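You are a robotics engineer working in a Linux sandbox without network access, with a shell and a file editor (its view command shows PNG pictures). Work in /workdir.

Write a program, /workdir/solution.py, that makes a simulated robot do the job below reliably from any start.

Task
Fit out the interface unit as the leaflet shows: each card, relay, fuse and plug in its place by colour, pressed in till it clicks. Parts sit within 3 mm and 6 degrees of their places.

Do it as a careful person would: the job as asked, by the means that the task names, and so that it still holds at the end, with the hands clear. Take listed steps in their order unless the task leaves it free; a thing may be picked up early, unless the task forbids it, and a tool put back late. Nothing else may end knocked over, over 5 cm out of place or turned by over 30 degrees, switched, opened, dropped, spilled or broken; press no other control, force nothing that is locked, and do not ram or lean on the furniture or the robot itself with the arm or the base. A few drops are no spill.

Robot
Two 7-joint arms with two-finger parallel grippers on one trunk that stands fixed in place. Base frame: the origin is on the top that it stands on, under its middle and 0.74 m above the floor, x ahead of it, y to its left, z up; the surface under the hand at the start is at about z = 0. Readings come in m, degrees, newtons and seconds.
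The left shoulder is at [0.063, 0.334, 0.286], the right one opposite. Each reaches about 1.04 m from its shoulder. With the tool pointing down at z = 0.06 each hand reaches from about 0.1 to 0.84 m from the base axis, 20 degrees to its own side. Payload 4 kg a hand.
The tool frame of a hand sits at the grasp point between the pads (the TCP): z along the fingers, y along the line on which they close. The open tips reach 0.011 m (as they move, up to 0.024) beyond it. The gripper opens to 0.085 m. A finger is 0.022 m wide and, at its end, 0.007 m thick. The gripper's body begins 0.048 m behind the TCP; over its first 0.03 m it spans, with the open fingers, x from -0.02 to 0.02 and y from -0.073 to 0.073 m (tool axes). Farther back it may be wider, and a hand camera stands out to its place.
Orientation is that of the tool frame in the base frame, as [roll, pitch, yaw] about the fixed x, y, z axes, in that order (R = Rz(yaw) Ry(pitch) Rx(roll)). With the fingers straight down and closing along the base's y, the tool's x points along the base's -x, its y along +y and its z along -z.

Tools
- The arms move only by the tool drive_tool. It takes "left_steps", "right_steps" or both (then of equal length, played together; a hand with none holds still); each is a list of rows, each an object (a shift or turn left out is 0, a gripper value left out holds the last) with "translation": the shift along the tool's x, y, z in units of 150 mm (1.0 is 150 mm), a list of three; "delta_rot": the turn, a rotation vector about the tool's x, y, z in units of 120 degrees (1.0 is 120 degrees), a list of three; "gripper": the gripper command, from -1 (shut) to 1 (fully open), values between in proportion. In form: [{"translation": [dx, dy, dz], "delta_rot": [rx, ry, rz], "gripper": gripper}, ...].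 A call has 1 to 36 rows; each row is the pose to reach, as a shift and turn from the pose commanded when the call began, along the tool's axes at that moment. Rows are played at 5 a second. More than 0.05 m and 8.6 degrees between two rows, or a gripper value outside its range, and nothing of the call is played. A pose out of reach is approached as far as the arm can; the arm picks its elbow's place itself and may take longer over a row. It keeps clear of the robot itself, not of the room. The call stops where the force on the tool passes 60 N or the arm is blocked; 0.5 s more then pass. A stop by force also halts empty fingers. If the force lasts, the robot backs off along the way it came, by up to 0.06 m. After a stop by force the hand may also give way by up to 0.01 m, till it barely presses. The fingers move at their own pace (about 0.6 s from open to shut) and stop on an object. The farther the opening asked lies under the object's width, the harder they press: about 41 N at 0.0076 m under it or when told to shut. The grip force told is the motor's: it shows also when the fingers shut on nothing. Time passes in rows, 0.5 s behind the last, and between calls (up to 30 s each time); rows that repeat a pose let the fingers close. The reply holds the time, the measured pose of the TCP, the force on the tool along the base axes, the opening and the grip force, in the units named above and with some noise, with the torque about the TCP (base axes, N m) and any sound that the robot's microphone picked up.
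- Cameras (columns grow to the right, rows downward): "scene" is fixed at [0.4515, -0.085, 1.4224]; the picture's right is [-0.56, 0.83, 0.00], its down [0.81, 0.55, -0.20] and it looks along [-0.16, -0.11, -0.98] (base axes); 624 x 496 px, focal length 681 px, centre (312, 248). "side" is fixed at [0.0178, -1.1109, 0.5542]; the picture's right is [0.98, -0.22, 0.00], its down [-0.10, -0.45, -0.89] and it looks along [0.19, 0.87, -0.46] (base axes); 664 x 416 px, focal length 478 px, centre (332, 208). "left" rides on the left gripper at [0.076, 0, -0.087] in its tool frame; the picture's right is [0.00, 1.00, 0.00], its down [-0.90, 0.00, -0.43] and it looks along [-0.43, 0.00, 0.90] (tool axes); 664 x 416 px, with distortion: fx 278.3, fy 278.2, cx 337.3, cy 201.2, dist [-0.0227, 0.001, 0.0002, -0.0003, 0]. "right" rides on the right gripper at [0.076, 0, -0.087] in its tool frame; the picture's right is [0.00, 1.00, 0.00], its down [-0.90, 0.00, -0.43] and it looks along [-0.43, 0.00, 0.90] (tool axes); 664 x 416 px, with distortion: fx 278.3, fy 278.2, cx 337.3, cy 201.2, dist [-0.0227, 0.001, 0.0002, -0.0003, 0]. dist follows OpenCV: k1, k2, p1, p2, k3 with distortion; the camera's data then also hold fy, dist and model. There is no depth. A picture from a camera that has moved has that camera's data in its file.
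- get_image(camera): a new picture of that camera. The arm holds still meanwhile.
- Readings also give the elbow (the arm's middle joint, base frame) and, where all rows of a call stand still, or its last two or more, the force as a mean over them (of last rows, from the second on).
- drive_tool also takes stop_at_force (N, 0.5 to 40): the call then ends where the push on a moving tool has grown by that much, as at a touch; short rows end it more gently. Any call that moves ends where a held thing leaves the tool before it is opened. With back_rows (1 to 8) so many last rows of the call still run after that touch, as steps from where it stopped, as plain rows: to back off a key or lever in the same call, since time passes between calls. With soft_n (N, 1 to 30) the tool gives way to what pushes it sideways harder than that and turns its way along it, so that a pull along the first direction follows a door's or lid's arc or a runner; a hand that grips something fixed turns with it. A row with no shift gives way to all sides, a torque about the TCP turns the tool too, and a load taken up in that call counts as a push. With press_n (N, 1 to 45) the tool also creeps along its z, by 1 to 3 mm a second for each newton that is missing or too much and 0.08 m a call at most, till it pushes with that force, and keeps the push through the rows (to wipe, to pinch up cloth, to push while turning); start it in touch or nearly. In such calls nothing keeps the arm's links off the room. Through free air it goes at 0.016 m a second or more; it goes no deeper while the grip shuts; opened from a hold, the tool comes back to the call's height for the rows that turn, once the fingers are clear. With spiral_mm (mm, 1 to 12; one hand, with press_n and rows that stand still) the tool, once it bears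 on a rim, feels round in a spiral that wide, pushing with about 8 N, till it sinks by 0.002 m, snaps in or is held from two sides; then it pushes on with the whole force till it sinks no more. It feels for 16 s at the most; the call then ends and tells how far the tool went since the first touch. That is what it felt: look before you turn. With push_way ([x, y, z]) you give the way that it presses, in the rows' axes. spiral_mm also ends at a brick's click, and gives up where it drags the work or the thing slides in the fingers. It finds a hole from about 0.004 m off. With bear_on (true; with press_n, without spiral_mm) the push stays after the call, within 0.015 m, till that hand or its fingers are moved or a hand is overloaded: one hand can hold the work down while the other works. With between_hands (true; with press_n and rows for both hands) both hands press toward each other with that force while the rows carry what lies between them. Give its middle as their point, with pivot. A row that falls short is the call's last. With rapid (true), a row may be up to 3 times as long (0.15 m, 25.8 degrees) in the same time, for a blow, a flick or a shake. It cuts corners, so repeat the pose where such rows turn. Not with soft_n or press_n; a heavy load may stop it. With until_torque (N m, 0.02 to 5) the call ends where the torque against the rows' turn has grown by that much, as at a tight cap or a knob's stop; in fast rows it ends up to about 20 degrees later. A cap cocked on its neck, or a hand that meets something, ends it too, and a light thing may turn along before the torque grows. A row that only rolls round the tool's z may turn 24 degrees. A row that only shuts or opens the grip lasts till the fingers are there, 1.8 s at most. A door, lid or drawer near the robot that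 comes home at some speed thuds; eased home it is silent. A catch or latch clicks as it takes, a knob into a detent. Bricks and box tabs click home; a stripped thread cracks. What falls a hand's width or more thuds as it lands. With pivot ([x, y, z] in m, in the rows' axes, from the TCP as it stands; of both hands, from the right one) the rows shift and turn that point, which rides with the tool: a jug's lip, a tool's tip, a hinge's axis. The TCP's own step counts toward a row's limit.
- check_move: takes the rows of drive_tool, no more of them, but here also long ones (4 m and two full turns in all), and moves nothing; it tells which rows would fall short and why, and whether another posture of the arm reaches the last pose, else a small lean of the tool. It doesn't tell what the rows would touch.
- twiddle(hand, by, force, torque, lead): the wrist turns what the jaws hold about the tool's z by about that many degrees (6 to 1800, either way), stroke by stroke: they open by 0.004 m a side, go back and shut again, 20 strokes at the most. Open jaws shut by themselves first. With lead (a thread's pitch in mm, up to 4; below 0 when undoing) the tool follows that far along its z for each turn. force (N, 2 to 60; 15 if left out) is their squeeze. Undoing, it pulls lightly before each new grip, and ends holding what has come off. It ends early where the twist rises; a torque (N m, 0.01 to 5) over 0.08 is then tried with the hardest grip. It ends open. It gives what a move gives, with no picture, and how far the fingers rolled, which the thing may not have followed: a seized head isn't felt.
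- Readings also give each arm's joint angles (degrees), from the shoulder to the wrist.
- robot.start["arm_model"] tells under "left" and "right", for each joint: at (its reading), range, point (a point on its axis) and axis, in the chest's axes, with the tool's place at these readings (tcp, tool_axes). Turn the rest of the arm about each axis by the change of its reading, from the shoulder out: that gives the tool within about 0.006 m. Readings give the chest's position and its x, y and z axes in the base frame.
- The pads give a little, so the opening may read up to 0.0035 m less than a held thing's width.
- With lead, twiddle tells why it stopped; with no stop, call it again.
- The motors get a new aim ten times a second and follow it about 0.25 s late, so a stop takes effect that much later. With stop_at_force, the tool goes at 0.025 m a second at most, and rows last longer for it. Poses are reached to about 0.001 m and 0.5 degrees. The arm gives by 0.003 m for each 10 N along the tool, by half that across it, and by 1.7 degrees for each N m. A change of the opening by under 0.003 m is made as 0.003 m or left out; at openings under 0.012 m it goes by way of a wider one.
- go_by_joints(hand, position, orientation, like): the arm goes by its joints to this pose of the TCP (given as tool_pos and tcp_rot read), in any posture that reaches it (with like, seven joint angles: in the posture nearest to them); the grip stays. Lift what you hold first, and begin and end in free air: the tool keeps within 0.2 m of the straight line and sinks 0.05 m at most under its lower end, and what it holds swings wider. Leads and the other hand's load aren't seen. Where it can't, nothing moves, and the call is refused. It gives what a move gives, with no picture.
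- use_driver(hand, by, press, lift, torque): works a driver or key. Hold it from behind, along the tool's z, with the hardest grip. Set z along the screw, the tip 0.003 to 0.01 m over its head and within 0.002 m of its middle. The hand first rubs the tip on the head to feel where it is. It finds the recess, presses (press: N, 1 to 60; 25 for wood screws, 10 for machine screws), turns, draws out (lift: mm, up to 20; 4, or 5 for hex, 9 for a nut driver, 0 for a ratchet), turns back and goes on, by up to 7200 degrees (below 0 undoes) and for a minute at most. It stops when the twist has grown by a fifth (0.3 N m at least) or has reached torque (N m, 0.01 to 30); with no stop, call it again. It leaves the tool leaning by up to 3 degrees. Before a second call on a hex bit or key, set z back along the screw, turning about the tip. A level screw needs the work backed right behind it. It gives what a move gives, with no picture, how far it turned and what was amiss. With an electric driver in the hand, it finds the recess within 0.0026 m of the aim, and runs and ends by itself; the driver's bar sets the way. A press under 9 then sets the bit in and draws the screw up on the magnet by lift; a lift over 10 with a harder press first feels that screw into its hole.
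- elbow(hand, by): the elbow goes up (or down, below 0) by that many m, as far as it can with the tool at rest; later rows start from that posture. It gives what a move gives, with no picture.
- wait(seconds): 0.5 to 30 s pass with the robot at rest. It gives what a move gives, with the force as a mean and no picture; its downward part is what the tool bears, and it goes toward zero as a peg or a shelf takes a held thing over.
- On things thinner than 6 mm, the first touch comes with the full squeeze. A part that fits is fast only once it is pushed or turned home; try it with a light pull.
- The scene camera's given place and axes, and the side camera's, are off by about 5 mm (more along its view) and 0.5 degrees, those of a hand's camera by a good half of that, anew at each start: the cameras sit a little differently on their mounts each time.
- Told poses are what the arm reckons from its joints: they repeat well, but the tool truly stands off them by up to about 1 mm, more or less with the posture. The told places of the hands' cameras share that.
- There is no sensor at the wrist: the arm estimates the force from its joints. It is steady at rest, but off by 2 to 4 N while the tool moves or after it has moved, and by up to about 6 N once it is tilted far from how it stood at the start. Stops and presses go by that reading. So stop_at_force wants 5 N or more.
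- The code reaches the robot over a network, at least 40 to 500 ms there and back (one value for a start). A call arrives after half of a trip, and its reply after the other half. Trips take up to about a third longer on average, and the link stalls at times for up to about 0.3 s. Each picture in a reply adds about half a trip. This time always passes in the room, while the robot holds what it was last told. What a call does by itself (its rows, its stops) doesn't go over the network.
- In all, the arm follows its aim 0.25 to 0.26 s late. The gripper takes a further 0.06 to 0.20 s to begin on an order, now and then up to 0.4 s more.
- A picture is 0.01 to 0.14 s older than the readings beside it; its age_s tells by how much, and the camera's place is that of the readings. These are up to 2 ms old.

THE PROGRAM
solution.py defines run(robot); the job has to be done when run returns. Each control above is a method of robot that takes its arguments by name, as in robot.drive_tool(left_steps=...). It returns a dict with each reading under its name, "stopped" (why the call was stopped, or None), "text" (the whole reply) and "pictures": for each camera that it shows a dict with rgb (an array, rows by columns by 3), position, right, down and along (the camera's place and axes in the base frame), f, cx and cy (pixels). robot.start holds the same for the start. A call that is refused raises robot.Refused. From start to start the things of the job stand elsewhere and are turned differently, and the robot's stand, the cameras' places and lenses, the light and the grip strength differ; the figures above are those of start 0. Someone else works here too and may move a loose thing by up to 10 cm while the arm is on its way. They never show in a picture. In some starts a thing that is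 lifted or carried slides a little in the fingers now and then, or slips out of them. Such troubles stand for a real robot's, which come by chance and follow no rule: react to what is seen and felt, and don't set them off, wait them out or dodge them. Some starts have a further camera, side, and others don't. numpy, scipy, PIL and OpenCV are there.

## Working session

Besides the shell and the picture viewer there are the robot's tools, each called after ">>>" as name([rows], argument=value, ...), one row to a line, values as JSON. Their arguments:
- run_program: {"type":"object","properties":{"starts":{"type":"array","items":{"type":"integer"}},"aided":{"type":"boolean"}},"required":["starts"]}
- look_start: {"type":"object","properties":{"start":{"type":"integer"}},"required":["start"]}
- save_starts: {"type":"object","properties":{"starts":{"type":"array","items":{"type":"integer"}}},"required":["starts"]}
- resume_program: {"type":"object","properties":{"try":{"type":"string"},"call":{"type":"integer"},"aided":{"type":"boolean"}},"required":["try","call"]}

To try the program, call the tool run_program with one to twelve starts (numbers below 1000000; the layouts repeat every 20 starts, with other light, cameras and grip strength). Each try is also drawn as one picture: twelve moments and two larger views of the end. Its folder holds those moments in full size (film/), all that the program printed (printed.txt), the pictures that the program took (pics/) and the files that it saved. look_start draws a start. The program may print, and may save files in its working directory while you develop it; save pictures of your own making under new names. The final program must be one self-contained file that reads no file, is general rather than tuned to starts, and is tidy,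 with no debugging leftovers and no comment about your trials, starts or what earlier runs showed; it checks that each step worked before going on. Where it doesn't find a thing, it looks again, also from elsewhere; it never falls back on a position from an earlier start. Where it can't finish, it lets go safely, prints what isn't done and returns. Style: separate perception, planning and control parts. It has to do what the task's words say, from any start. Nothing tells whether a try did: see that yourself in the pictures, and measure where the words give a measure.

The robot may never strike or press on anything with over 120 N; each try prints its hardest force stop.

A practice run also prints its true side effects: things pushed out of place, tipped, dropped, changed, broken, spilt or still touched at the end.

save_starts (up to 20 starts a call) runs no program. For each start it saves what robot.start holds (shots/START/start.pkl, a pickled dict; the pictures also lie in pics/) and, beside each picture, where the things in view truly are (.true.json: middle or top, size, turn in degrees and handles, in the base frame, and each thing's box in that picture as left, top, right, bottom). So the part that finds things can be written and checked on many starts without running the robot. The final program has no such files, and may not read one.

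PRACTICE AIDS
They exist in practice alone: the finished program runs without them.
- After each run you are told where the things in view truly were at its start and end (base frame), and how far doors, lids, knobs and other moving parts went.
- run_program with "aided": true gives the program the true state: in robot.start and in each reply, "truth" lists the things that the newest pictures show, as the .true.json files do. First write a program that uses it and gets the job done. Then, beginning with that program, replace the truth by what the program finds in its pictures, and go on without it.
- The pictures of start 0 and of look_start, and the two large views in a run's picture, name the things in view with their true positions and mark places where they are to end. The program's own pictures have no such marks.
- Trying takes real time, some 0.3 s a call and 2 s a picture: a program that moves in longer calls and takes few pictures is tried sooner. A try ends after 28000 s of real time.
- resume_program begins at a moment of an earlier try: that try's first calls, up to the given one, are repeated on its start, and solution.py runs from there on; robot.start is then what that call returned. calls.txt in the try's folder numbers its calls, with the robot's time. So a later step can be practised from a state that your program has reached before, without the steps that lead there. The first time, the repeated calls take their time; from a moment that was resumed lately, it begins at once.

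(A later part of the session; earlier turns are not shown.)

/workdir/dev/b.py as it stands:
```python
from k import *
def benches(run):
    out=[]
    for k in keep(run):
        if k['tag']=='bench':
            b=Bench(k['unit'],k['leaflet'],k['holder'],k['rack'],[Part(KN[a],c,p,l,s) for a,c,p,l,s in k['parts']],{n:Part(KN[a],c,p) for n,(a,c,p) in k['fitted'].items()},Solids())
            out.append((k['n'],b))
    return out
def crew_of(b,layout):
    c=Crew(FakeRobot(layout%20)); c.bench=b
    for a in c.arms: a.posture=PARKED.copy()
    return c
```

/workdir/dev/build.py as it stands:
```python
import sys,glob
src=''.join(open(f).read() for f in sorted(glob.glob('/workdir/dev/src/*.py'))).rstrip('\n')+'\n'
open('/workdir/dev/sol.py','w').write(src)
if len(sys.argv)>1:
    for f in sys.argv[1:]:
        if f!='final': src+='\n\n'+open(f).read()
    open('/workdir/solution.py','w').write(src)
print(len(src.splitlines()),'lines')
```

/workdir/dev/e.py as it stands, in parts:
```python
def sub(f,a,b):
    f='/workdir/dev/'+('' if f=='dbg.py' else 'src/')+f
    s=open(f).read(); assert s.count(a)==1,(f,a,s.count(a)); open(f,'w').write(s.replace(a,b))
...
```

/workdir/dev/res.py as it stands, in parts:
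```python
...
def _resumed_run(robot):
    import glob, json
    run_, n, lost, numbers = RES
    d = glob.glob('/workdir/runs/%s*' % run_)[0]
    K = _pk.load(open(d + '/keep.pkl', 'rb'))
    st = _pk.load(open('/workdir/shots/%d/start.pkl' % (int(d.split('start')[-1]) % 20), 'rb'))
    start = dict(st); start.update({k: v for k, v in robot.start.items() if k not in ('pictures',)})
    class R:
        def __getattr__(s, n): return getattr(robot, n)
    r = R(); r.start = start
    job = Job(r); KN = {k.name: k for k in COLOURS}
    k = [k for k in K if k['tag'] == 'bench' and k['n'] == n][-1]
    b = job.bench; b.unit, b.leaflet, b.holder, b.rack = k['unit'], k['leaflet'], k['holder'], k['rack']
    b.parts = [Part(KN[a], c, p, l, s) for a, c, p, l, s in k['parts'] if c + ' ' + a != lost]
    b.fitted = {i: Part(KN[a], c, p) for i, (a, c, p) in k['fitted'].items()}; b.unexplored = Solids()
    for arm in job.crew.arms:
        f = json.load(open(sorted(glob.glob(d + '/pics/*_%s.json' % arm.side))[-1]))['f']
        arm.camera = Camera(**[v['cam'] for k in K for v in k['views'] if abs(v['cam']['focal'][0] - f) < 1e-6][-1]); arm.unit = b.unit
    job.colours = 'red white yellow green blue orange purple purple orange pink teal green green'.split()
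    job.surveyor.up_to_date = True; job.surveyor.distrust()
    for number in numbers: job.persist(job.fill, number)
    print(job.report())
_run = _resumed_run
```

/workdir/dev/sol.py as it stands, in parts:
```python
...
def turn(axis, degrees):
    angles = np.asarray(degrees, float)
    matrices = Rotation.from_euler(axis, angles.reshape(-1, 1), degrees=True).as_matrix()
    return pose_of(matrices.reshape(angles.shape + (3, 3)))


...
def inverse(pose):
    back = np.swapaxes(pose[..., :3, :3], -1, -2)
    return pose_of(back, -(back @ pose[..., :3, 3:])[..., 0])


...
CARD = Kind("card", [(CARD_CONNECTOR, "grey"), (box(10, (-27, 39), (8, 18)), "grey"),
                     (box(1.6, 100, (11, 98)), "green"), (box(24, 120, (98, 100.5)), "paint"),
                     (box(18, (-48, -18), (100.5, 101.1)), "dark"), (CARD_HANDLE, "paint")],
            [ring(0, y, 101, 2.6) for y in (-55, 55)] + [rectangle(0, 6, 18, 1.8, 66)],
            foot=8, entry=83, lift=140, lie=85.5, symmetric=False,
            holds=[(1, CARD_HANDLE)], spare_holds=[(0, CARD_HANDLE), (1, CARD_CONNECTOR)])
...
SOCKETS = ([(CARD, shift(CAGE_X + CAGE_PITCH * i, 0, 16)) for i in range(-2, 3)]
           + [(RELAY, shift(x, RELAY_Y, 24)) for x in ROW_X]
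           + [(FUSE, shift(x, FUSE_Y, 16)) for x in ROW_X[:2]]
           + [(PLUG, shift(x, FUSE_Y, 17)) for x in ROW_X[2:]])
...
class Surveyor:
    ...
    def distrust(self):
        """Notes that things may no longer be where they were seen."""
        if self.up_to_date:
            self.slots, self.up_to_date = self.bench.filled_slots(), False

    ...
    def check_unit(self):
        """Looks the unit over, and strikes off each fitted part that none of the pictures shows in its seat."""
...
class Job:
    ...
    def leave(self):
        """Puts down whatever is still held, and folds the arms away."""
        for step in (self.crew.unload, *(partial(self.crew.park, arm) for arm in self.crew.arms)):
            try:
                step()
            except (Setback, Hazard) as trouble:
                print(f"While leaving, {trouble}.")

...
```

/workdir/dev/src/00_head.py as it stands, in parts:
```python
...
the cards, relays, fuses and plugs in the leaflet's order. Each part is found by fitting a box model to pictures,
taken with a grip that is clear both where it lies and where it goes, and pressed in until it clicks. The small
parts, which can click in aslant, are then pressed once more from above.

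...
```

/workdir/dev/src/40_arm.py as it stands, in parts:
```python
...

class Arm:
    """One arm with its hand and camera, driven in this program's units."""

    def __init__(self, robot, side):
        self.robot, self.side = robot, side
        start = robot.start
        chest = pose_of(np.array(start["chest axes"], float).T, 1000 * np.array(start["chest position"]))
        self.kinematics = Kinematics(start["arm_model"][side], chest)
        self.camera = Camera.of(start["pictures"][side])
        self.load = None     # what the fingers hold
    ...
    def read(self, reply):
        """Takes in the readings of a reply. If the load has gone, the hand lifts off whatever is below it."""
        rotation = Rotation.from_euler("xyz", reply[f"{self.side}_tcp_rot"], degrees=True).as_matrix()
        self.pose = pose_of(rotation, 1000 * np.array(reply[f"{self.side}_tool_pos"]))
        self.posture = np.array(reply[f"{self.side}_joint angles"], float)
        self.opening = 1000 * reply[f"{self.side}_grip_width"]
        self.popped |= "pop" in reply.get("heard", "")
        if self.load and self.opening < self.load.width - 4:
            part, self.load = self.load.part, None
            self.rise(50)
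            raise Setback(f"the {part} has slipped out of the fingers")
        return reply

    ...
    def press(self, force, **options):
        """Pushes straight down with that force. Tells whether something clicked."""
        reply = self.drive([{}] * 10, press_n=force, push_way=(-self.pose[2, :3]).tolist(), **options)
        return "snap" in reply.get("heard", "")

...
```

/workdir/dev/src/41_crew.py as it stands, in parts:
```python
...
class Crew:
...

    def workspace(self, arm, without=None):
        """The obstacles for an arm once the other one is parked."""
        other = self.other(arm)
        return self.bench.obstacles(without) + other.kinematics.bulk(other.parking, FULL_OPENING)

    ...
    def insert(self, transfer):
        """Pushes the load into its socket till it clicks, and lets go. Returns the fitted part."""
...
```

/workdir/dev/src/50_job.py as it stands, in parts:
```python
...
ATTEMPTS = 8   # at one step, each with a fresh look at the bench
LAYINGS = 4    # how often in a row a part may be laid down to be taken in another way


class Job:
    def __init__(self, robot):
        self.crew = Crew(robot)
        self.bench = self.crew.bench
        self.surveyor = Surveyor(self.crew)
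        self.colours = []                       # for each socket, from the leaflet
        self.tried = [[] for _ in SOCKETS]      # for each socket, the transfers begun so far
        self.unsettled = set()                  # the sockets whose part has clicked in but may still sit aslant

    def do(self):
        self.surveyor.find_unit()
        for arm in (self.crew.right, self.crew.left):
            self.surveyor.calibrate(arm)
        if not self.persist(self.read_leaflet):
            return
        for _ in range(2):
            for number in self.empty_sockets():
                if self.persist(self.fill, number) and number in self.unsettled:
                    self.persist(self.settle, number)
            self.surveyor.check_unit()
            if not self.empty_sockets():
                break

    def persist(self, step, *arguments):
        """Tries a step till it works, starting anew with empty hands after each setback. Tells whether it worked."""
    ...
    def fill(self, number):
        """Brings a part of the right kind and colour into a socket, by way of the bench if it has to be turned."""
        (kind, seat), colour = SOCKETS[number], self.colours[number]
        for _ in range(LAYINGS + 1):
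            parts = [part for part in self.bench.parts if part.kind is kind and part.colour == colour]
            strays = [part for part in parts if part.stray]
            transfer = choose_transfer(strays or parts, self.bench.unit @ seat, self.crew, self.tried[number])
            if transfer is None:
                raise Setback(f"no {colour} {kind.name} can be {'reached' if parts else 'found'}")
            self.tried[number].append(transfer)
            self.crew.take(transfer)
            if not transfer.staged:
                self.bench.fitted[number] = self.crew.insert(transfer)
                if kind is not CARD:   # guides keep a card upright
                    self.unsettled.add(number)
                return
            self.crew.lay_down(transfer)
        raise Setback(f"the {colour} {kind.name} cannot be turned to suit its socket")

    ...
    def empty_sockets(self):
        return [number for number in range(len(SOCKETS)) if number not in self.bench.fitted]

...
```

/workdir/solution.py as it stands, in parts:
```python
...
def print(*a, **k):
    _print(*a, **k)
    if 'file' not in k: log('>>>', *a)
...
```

```bash
cd /workdir && python3 - <<'E'
import sys; sys.path.insert(0,'/workdir/dev')
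from e import *
sub('40_arm.py','''self.popped |= "pop" in reply.get("heard", "")''','''self.popped |= "pop" in heard(reply)''')
sub('40_arm.py','''return "snap" in reply.get("heard", "")''','''return "snap" in heard(reply)''')
sub('40_arm.py','''class Arm:
''','''def heard(reply):
    return reply.get("heard") or ""


class Arm:
''')
sub('41_crew.py','''    def workspace(self''','''    def heard_pop(self):
        """Whether a part has been heard to come out of its latch since this was last asked."""
        popped = self.left.popped or self.right.popped
        self.left.popped = self.right.popped = False
        return popped

    def workspace(self''')
sub('50_job.py','''        self.unsettled = set()                  # the sockets whose part has clicked in but may still sit aslant
''','''        self.unsettled = set()                  # the sockets whose part has yet to be felt to sit fully home
''')
sub('50_job.py','''            for number in self.empty_sockets():
                if self.persist(self.fill, number) and number in self.unsettled:
                    self.persist(self.settle, number)
            self.surveyor.check_unit()
            if not self.empty_sockets():
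                break
''','''            for numbers in STAGES:
                self.complete(numbers)
            self.surveyor.check_unit()
            if not self.empty_sockets():
                break

    def complete(self, numbers):
        """Fills those of the sockets that are empty and settles their parts, or all parts if one has come loose."""
        for number in numbers:
            if number not in self.bench.fitted:
                self.persist(self.fill, number)
        if self.crew.heard_pop():
            numbers = sorted(self.bench.fitted)
            self.unsettled.update(numbers)
        for number in numbers:
            if number in self.unsettled and number in self.bench.fitted:
                self.persist(self.settle, number)
''')
sub('50_job.py','''                if kind is not CARD:   # guides keep a card upright
                    self.unsettled.add(number)
''','''                self.unsettled.add(number)
''')
sub('50_job.py','''taken in another way
''','''taken in another way
# The sockets that are filled before their parts are settled: the cards together, as each slides in close by the last.
STAGES = [range(5)] + [[number] for number in range(5, len(SOCKETS))]
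''')
sub('00_head.py','''and pressed in until it clicks. The small
parts, which can click in aslant, are then pressed once more from above.''','''and pressed in until it clicks. It is
then pressed once more from above, which rights it if it sits aslant and tells whether it is fully home.''')
E
cat dev/src/50_job.py | sed -n 1,85p; cat dev/tp.py; cat dev/inject.py
```

```text
# ======================================================================================================================
# The job
# ======================================================================================================================

ATTEMPTS = 8   # at one step, each with a fresh look at the bench
LAYINGS = 4    # how often in a row a part may be laid down to be taken in another way
# The sockets that are filled before their parts are settled: the cards together, as each slides in close by the last.
STAGES = [range(5)] + [[number] for number in range(5, len(SOCKETS))]


class Job:
    def __init__(self, robot):
        self.crew = Crew(robot)
        self.bench = self.crew.bench
        self.surveyor = Surveyor(self.crew)
        self.colours = []                       # for each socket, from the leaflet
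        self.tried = [[] for _ in SOCKETS]      # for each socket, the transfers begun so far
        self.unsettled = set()                  # the sockets whose part has yet to be felt to sit fully home

    def do(self):
        self.surveyor.find_unit()
        for arm in (self.crew.right, self.crew.left):
            self.surveyor.calibrate(arm)
        if not self.persist(self.read_leaflet):
            return
        for _ in range(2):
            for numbers in STAGES:
                self.complete(numbers)
            self.surveyor.check_unit()
            if not self.empty_sockets():
                break

    def complete(self, numbers):
        """Fills those of the sockets that are empty and settles their parts, or all parts if one has come loose."""
        for number in numbers:
            if number not in self.bench.fitted:
                self.persist(self.fill, number)
        if self.crew.heard_pop():
            numbers = sorted(self.bench.fitted)
            self.unsettled.update(numbers)
        for number in numbers:
            if number in self.unsettled and number in self.bench.fitted:
                self.persist(self.settle, number)

    def persist(self, step, *arguments):
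        """Tries a step till it works, starting anew with empty hands after each setback. Tells whether it worked."""
        setbacks = Counter()
        while setbacks.total() < ATTEMPTS and max(setbacks.values(), default=0) < ATTEMPTS / 2:
            try:
                self.crew.unload()
                if not self.surveyor.up_to_date:
                    self.surveyor.survey()
                step(*arguments)
                return True
            except Setback as setback:
                print(f"Setback: {setback}.")
                setbacks[str(setback)] += 1
                self.surveyor.distrust()
        return False

    def read_leaflet(self):
        self.colours = self.surveyor.read_leaflet()

    def fill(self, number):
        """Brings a part of the right kind and colour into a socket, by way of the bench if it has to be turned."""
        (kind, seat), colour = SOCKETS[number], self.colours[number]
        for _ in range(LAYINGS + 1):
            parts = [part for part in self.bench.parts if part.kind is kind and part.colour == colour]
            strays = [part for part in parts if part.stray]
            transfer = choose_transfer(strays or parts, self.bench.unit @ seat, self.crew, self.tried[number])
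            if transfer is None:
                raise Setback(f"no {colour} {kind.name} can be {'reached' if parts else 'found'}")
            self.tried[number].append(transfer)
            self.crew.take(transfer)
            if not transfer.staged:
                self.bench.fitted[number] = self.crew.insert(transfer)
                self.unsettled.add(number)
                return
            self.crew.lay_down(transfer)
        raise Setback(f"the {colour} {kind.name} cannot be turned to suit its socket")

    def settle(self, number):
        self.crew.press_down(self.bench.fitted[number])
        self.unsettled.remove(number)

from b import *
import os
for d in sorted(glob.glob('/workdir/runs/03[15]_*')):
    run=os.path.basename(d); s=int(run.split('start')[1])
    B=benches(run)
    if not B: continue
    b=B[0][1]; c=crew_of(b,s); out=[]
    b.fitted={i:Part(k,COLOURS[k][0],b.unit@t) for i,(k,t) in enumerate(SOCKETS)}
    t=time.time()
    for i in range(5,13):
        o=plan_presses(b.fitted[i],c); out.append('%d+%d'%(sum(x[0] is c.left for x in o),sum(x[0] is c.right for x in o)))
    print(s%20,*out,'%.1fs'%(time.time()-t))


# ---- drop parts on their way, at random (development only)
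_go = Crew.go
_DROPS = {'n': 0, 'rng': None, 'done': set()}
def _go_dropping(self, arm, posture):
    D = _DROPS
    if D['rng'] is None: D['rng'] = np.random.default_rng(int(arm.camera.focal[0] * 1e4))
    rng = D['rng']; number = len(self.bench.fitted)
    if arm.load and number not in D['done'] and D['n'] < 4 and rng.random() < (0.12 if arm.load.part.kind is CARD else 0.4):
        D['n'] += 1; D['done'].add(number)
        route = [arm.posture] + plan_route(arm.kinematics, arm.posture, posture, arm.hand(), self.workspace(arm))
        lens = np.cumsum([0] + [np.abs(a - b).max() for a, b in zip(route, route[1:])]); u = max(rng.uniform(-0.25, 1), 0.001) * lens[-1]
        for q, l in zip(route[1:], lens[1:]):
            if l < u: arm.swing(q)
        arm.swing(np.array([np.interp(u, lens, np.array(route)[:, j]) for j in range(7)]))
        log('INJECT', arm.load.part, apply(arm.pose @ inverse(arm.load.grip), arm.load.part.kind.middle))
        arm.open_to(arm.opening + 8); arm.open_to(0)
    return _go(self, arm, posture)
Crew.go = _go_dropping
```

```bash
cd /workdir && python3 dev/build.py dev/dbg.py && cd dev && sed -i 's/range(5,13)/range(0,6)/; s/03\[15\]_\*/04[67]_*/' tp.py && python3 tp.py
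```

```text
2204 lines
11 12+12 12+12 12+12 12+12 12+12 12+12 0.2s
12 12+12 12+12 12+12 12+12 12+12 12+12 0.2s
13 12+0 12+0 12+0 12+12 12+12 12+12 0.2s
14 12+12 12+12 12+12 12+12 12+12 12+12 0.3s
15 12+12 12+12 12+12 12+12 12+12 12+12 0.3s
16 12+12 12+12 12+12 12+12 12+12 12+12 0.2s
17 12+12 12+12 12+12 12+12 12+12 12+12 0.2s
18 12+12 12+12 12+12 12+12 12+12 12+12 0.3s
19 12+0 12+0 12+0 12+12 12+12 12+12 0.2s
0 12+12 12+12 12+12 12+12 12+12 12+12 0.2s
1 12+12 12+12 12+12 12+12 12+12 12+12 0.3s
3 12+0 12+0 12+0 12+12 12+12 12+12 0.2s
4 12+0 12+0 12+0 12+12 12+12 12+12 0.2s
5 12+12 12+12 12+12 12+12 12+12 12+12 0.3s
6 12+12 12+12 12+12 12+12 12+12 12+12 0.3s
7 12+12 12+12 12+12 12+12 12+12 12+12 0.3s
8 12+12 12+12 12+12 12+12 12+12 12+12 0.3s
9 12+12 12+12 12+12 12+12 12+12 12+12 0.3s
10 12+12 12+12 12+12 12+12 12+12 12+12 0.3s
12 12+12 12+12 12+12 12+12 12+12 12+12 0.2s
16 12+12 12+12 12+12 12+12 12+12 12+12 0.3s
17 12+12 12+12 12+12 12+12 12+12 12+12 0.3s
0 12+12 12+12 12+12 12+12 12+12 12+12 0.3s
```

```bash
cd /workdir && python3 - <<'E'
s=open('dev/res.py').read()
s=s.replace('''    job.surveyor.up_to_date = True; job.surveyor.distrust()
    for number in numbers: job.persist(job.fill, number)
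''','''    job.surveyor.up_to_date = True
    job.unsettled = set(b.fitted)
    job.complete(numbers)
    job.leave()
''')
open('dev/res2.py','w').write(s)
E
cat > /tmp/r.py <<'E'
RES = ('047_start232', 113, 'none', [0, 1])
_FIRST = [1]
_good = swung_to_seam
def swung_to_seam(view, pose, pads):
    if _FIRST and _FIRST.pop(): return pads @ turn("y", 2.7) @ inverse(pads) @ pose
    return _good(view, pose, pads)
E
python3 dev/build.py dev/dbg.py /tmp/r.py dev/res2.py
```

```text
2240 lines
```

>>> resume_program(try="047_start232", call=113)

```text
start 232: the program ran to its end; ended at 389 s after 35 calls; force stops 0; side effects: none; picture: runs/048_start232/film.png
truly, at the start (base frame, m): red plug-in card middle [0.261, 0.371, 0.067], turned -96.0 degrees; white plug-in card middle [0.252, 0.291, 0.067], turned -96.0 degrees; yellow plug-in card middle [0.269, 0.45, 0.067], turned -96.0 degrees; green plug-in card middle [0.257, 0.331, 0.067], turned -96.0 degrees; blue plug-in card middle [0.265, 0.411, 0.067], turned -96.0 degrees; orange relay middle [0.334, -0.293, 0.011], turned 101.0 degrees; purple relay middle [0.368, -0.159, 0.011], turned 12.0 degrees; purple relay middle [0.264, -0.169, 0.03], turned -94.0 degrees; orange relay middle [0.393, -0.258, 0.011], turned -146.0 degrees; pink fuse middle [0.168, -0.377, 0.005], turned 134.0 degrees; teal fuse middle [0.2, -0.164, 0.022], turned -94.0 degrees; green terminal plug middle [0.204, -0.118, 0.022], turned -94.0 degrees; green terminal plug middle [0.197, -0.21, 0.022], turned -94.0 degrees; leaflet middle [0.582, -0.121, 0.133], turned -90.0 degrees; relay holder middle [0.23, -0.189, 0.008], turned -94.0 degrees; card holder middle [0.261, 0.373, 0.02], turned -96.0 degrees
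truly, at the end (base frame, m): red plug-in card middle [0.32, 0.211, 0.077], turned -90.0 degrees; white plug-in card middle [0.32, 0.185, 0.077], turned -90.0 degrees; yellow plug-in card middle [0.269, 0.45, 0.067], turned -96.0 degrees; green plug-in card middle [0.256, 0.331, 0.067], turned -96.0 degrees; blue plug-in card middle [0.265, 0.41, 0.067], turned -96.0 degrees; orange relay middle [0.334, -0.293, 0.011], turned 101.0 degrees; purple relay middle [0.368, -0.159, 0.011], turned 12.0 degrees; purple relay middle [0.264, -0.169, 0.03], turned -94.0 degrees; orange relay middle [0.393, -0.258, 0.011], turned -146.0 degrees; pink fuse middle [0.168, -0.377, 0.005], turned 134.0 degrees; teal fuse middle [0.2, -0.164, 0.022], turned -94.0 degrees; green terminal plug middle [0.204, -0.118, 0.022], turned -94.0 degrees; green terminal plug middle [0.197, -0.21, 0.022], turned -94.0 degrees
Not done: the yellow card for place 3 is not fitted; the green card for place 4 is not fitted; the blue card for place 5 is not fitted; the orange relay for place 6 is not fitted; the purple relay for place 7 is not fitted; the purple relay for place 8 is not fitted; the orange relay for place 9 is not fitted; the pink fuse for place 10 is not fitted; the teal fuse for place 11 is not fitted; the green plug for place 12 is not fitted; the green plug for place 13 is not fitted.
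```

```bash
cd /workdir && cut -c1-200 runs/048_start232/log.txt; cat > /tmp/r.py <<'E'
RES = ('047_start232', 140, 'none', [0, 1])
E
python3 dev/build.py dev/dbg.py /tmp/r.py dev/res2.py
```

```text
   0.0 #0 == socket 1 white card  right  cost 1.2 grip 1.0 w 30 tilt 2/0 cam-0.0 [319.9 185.4] cpu 2
 333.6 #6 refit white card sup 0.61 agr 0.61 seen 0.78 moved [ 0.4 -2.   0.   0.   0.  -0.6] truth None
 345.6 #13 held white card sup 0.63 agr 0.71 seen 0.83 moved [-0.5 -0.  -0.2  0.1  3.7 -0.2] truth None
 345.6 #13  sight [-0.7 -0.1 -0.1]
 355.1 #17   press 18.0  [-0.2 -0.1 -2.9] z 152.1 F [-2.4, -3.4, 16.9] w 30.0 None 
 363.3 #18   press 36.0 3 [-0.3 -0.3 -7.4] z 144.7 F [0.3, 1.2, 2.6] w 30.0 snap : it sank and bears again, or is held from two sides; the commanded pose is now 
 366.2 #20   top red card 24 ('right', array([319.9, 210.8, 160.2]), 90)
 373.5 #25   press 26.0  [-0.6  1.9 -2.2] z 161.2 F [-3.8, -6.3, 26.4] w 0.0 None 
 374.9 #26   move short [-0.1  1.3 18.2] ang 0.4
 376.0 #27   top white card 24 ('right', array([319.9, 185.4, 160.2]), 90)
 382.3 #31   press 26.0  [ 0.1  0.2 -2. ] z 161.0 F [-4.4, -8.5, 26.7] w 0.0 None 
 383.7 #32   move short [-0.3 -0.2 15. ] ang 0.2
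 389.1 #35 >>> Not done: the yellow card for place 3 is not fitted; the green card for place 4 is not fitted; the blue card for place 5 is not fitted; the orange relay for place 6 is not fitted; the p
 389.1 #35 END cpu 3 rss 165
2235 lines
```

>>> resume_program(try="047_start232", call=140)

```text
start 232: the program ran to its end; ended at 448 s after 16 calls; force stops 0; side effects: none; picture: runs/049_start232/film.png
truly, at the start (base frame, m): red plug-in card middle [0.261, 0.371, 0.067], turned -96.0 degrees; white plug-in card middle [0.252, 0.291, 0.067], turned -96.0 degrees; yellow plug-in card middle [0.269, 0.45, 0.067], turned -96.0 degrees; green plug-in card middle [0.257, 0.331, 0.067], turned -96.0 degrees; blue plug-in card middle [0.265, 0.411, 0.067], turned -96.0 degrees; orange relay middle [0.334, -0.293, 0.011], turned 101.0 degrees; purple relay middle [0.368, -0.159, 0.011], turned 12.0 degrees; purple relay middle [0.264, -0.169, 0.03], turned -94.0 degrees; orange relay middle [0.393, -0.258, 0.011], turned -146.0 degrees; pink fuse middle [0.168, -0.377, 0.005], turned 134.0 degrees; teal fuse middle [0.2, -0.164, 0.022], turned -94.0 degrees; green terminal plug middle [0.204, -0.118, 0.022], turned -94.0 degrees; green terminal plug middle [0.197, -0.21, 0.022], turned -94.0 degrees; leaflet middle [0.582, -0.121, 0.133], turned -90.0 degrees; relay holder middle [0.23, -0.189, 0.008], turned -94.0 degrees; card holder middle [0.261, 0.373, 0.02], turned -96.0 degrees
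truly, at the end (base frame, m): red plug-in card middle [0.32, 0.211, 0.077], turned -90.0 degrees; white plug-in card middle [0.32, 0.185, 0.077], turned -90.0 degrees; yellow plug-in card middle [0.269, 0.45, 0.067], turned -96.0 degrees; green plug-in card middle [0.256, 0.331, 0.067], turned -96.0 degrees; blue plug-in card middle [0.265, 0.411, 0.067], turned -96.0 degrees; orange relay middle [0.334, -0.293, 0.011], turned 101.0 degrees; purple relay middle [0.368, -0.159, 0.011], turned 12.0 degrees; purple relay middle [0.264, -0.169, 0.03], turned -94.0 degrees; orange relay middle [0.393, -0.258, 0.011], turned -146.0 degrees; pink fuse middle [0.168, -0.377, 0.005], turned 134.0 degrees; teal fuse middle [0.2, -0.164, 0.022], turned -94.0 degrees; green terminal plug middle [0.204, -0.118, 0.022], turned -94.0 degrees; green terminal plug middle [0.197, -0.21, 0.022], turned -94.0 degrees
Not done: the yellow card for place 3 is not fitted; the green card for place 4 is not fitted; the blue card for place 5 is not fitted; the orange relay for place 6 is not fitted; the purple relay for place 7 is not fitted; the purple relay for place 8 is not fitted; the orange relay for place 9 is not fitted; the pink fuse for place 10 is not fitted; the teal fuse for place 11 is not fitted; the green plug for place 12 is not fitted; the green plug for place 13 is not fitted.
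```

```bash
cd /workdir && cut -c1-200 runs/049_start232/log.txt; cat > /tmp/r.py <<'E'
RES = ('047_start232', 113, 'none', [0, 1])
_FIRST = [1]
_good = swung_to_seam
def swung_to_seam(view, pose, pads):
    pose = _good(view, pose, pads)
    if _FIRST and _FIRST.pop(): return pads @ turn("y", 5.0) @ inverse(pads) @ pose
    return pose
E
python3 dev/build.py dev/dbg.py /tmp/r.py dev/res2.py
```

```text
   0.0 #0   top red card 24 ('left', array([319.9, 210.8, 160.2]), -90)
 428.1 #4    drive_tool heard None stopped in row 3 (left hand): the force on the tool changed by as much as was asked; the commanded pose now lies on the row's line, as far a
 428.1 #4   move short [-0.7  0.2 -4.2] ang 0.5
 429.4 #5    drive_tool heard None stopped in row 1 (left hand): the force on the tool changed by as much as was asked; the commanded pose now lies on the row's line, as far a
 429.4 #5   move short [-0.   0.3 -4.1] ang 0.1
 432.0 #6   press 26.0  [ 0.9  0.1 -6.5] z 160.8 F [-3.0, 2.6, 27.4] w 0.0 snap 
 433.5 #7   move short [ 1.3  0.1 11. ] ang 0.3
 434.3 #8   top white card 24 ('left', array([319.9, 185.4, 160.2]), -90)
 440.6 #12   press 26.0  [ 0.2 -0.5 -2.6] z 160.7 F [-6.6, 2.8, 25.1] w 0.0 None 
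 442.0 #13   move short [ 0.6 -0.2  9.9] ang 0.0
 448.0 #16 >>> Not done: the yellow card for place 3 is not fitted; the green card for place 4 is not fitted; the blue card for place 5 is not fitted; the orange relay for place 6 is not fitted; the p
 448.0 #16 END cpu 1 rss 137
2241 lines
```

>>> resume_program(try="047_start232", call=113)

```text
start 232: the program ran to its end; ended at 423 s after 47 calls; force stops 0; side effects: none; picture: runs/050_start232/film.png
truly, at the start (base frame, m): red plug-in card middle [0.261, 0.371, 0.067], turned -96.0 degrees; white plug-in card middle [0.252, 0.291, 0.067], turned -96.0 degrees; yellow plug-in card middle [0.269, 0.45, 0.067], turned -96.0 degrees; green plug-in card middle [0.257, 0.331, 0.067], turned -96.0 degrees; blue plug-in card middle [0.265, 0.411, 0.067], turned -96.0 degrees; orange relay middle [0.334, -0.293, 0.011], turned 101.0 degrees; purple relay middle [0.368, -0.159, 0.011], turned 12.0 degrees; purple relay middle [0.264, -0.169, 0.03], turned -94.0 degrees; orange relay middle [0.393, -0.258, 0.011], turned -146.0 degrees; pink fuse middle [0.168, -0.377, 0.005], turned 134.0 degrees; teal fuse middle [0.2, -0.164, 0.022], turned -94.0 degrees; green terminal plug middle [0.204, -0.118, 0.022], turned -94.0 degrees; green terminal plug middle [0.197, -0.21, 0.022], turned -94.0 degrees; leaflet middle [0.582, -0.121, 0.133], turned -90.0 degrees; relay holder middle [0.23, -0.189, 0.008], turned -94.0 degrees; card holder middle [0.261, 0.373, 0.02], turned -96.0 degrees
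truly, at the end (base frame, m): red plug-in card middle [0.32, 0.211, 0.077], turned -90.0 degrees; white plug-in card middle [0.32, 0.185, 0.077], turned -90.0 degrees; yellow plug-in card middle [0.269, 0.45, 0.067], turned -96.0 degrees; green plug-in card middle [0.256, 0.331, 0.067], turned -96.0 degrees; blue plug-in card middle [0.265, 0.41, 0.067], turned -96.0 degrees; orange relay middle [0.334, -0.293, 0.011], turned 101.0 degrees; purple relay middle [0.368, -0.159, 0.011], turned 12.0 degrees; purple relay middle [0.264, -0.169, 0.03], turned -94.0 degrees; orange relay middle [0.393, -0.258, 0.011], turned -146.0 degrees; pink fuse middle [0.168, -0.377, 0.005], turned 134.0 degrees; teal fuse middle [0.2, -0.164, 0.022], turned -94.0 degrees; green terminal plug middle [0.204, -0.118, 0.022], turned -94.0 degrees; green terminal plug middle [0.197, -0.21, 0.022], turned -94.0 degrees
Not done: the yellow card for place 3 is not fitted; the green card for place 4 is not fitted; the blue card for place 5 is not fitted; the orange relay for place 6 is not fitted; the purple relay for place 7 is not fitted; the purple relay for place 8 is not fitted; the orange relay for place 9 is not fitted; the pink fuse for place 10 is not fitted; the teal fuse for place 11 is not fitted; the green plug for place 12 is not fitted; the green plug for place 13 is not fitted.
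```

```bash
cd /workdir && cut -c1-200 runs/050_start232/log.txt; python3 dev/build.py final && python3 -c "
import ast,sys
s=open('solution.py').read(); ast.parse(s); print(max(map(len,s.splitlines())), len(s.splitlines()))"; cat dev/sum.sh
```

```text
   0.0 #0 == socket 1 white card  right  cost 1.2 grip 1.0 w 30 tilt 2/0 cam-0.0 [319.9 185.4] cpu 2
 333.9 #6 refit white card sup 0.60 agr 0.55 seen 0.78 moved [ 0.4 -0.5 -0.   0.   0.1 -0.4] truth None
 345.4 #13 held white card sup 0.59 agr 0.69 seen 0.84 moved [-0.4  0.1 -0.1 -0.   6.  -0.1] truth None
 345.4 #13  sight [-0.2  0.  -0.1]
 352.6 #16   move short [-0.6  2.8 -0.1] ang 0.8
 353.5 #17   move short [-0.6  2.8  0.3] ang 0.6
 356.2 #18   press 18.0  [ 0.2 -0.1 -2.5] z 151.7 F [-1.1, -13.8, 16.0] w 30.0 None 
 366.2 #19   press 36.0 3 [-5.5 -7.6  0.6] z 152.3 F [6.4, 7.7, 5.0] w 30.0 None 
 377.5 #20   press 36.0 3 [ 2.8  8.7 -0.3] z 152.0 F [-3.8, 0.7, 6.7] w 30.0 None 
 378.7 #21   move short [2.3 0.6 4.1] ang 2.2
 381.8 #22   move short [-4.3  1.2  1.5] ang 2.5
 382.6 #24 held white card sup 0.38 agr 0.69 seen 0.84 moved [ 0.6 -0.1  0.1  0.1  3.1 -0.2] truth None
 382.6 #24  sight [ 0.1 -0.1  0. ]
 392.2 #28   press 18.0  [ 0.4  0.4 -6.5] z 148.1 F [-1.1, 1.6, 16.7] w 30.0 None 
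 394.9 #29   press 36.0  [ 0.7  0.6 -4.3] z 143.8 F [-3.7, -5.9, 36.2] w 30.0 snap 
 398.6 #31   move short [ 0.8  0.7 22.6] ang 0.6
 399.7 #32   top red card 24 ('right', array([319.9, 210.8, 160.2]), 90)
 407.4 #37   press 26.0  [ 0.1  1.6 -2.2] z 161.1 F [-4.4, -5.3, 26.6] w 0.0 None 
 408.9 #38   move short [-0.6  1.6 17.1] ang 0.4
 410.1 #39   top white card 24 ('right', array([319.9, 185.4, 160.2]), 90)
 416.3 #43   press 26.0  [ 0.3  1.3 -2.6] z 161.2 F [-3.6, -4.5, 24.9] w 0.0 None 
 417.7 #44   move short [ 0.7  1.3 16.5] ang 0.3
 423.2 #47 >>> Not done: the yellow card for place 3 is not fitted; the green card for place 4 is not fitted; the blue card for place 5 is not fitted; the orange relay for place 6 is not fitted; the p
 423.2 #47 END cpu 4 rss 165
2103 lines
120 2103
#!/bin/bash
for d in /workdir/runs/$1*; do echo "$(basename $d): $(grep -E 'END' $d/log.txt) | staged $(grep -c STAGED $d/log.txt) presses $(grep -c ' press ' $d/log.txt) spirals $(grep -cE ' press [0-9.]+ [0-9]' $d/log.txt) held $(grep -c ' held ' $d/log.txt)"; grep -E ">>>|DBGERR|Traceback|NO ROUTE|inplace False" $d/log.txt | grep -v "Done: every" | grep -v "inplace False" | cut -c1-150 | head -${2:-8}; done
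```

```bash
cd /workdir && python3 dev/build.py dev/dbg.py
```

```text
2204 lines
```

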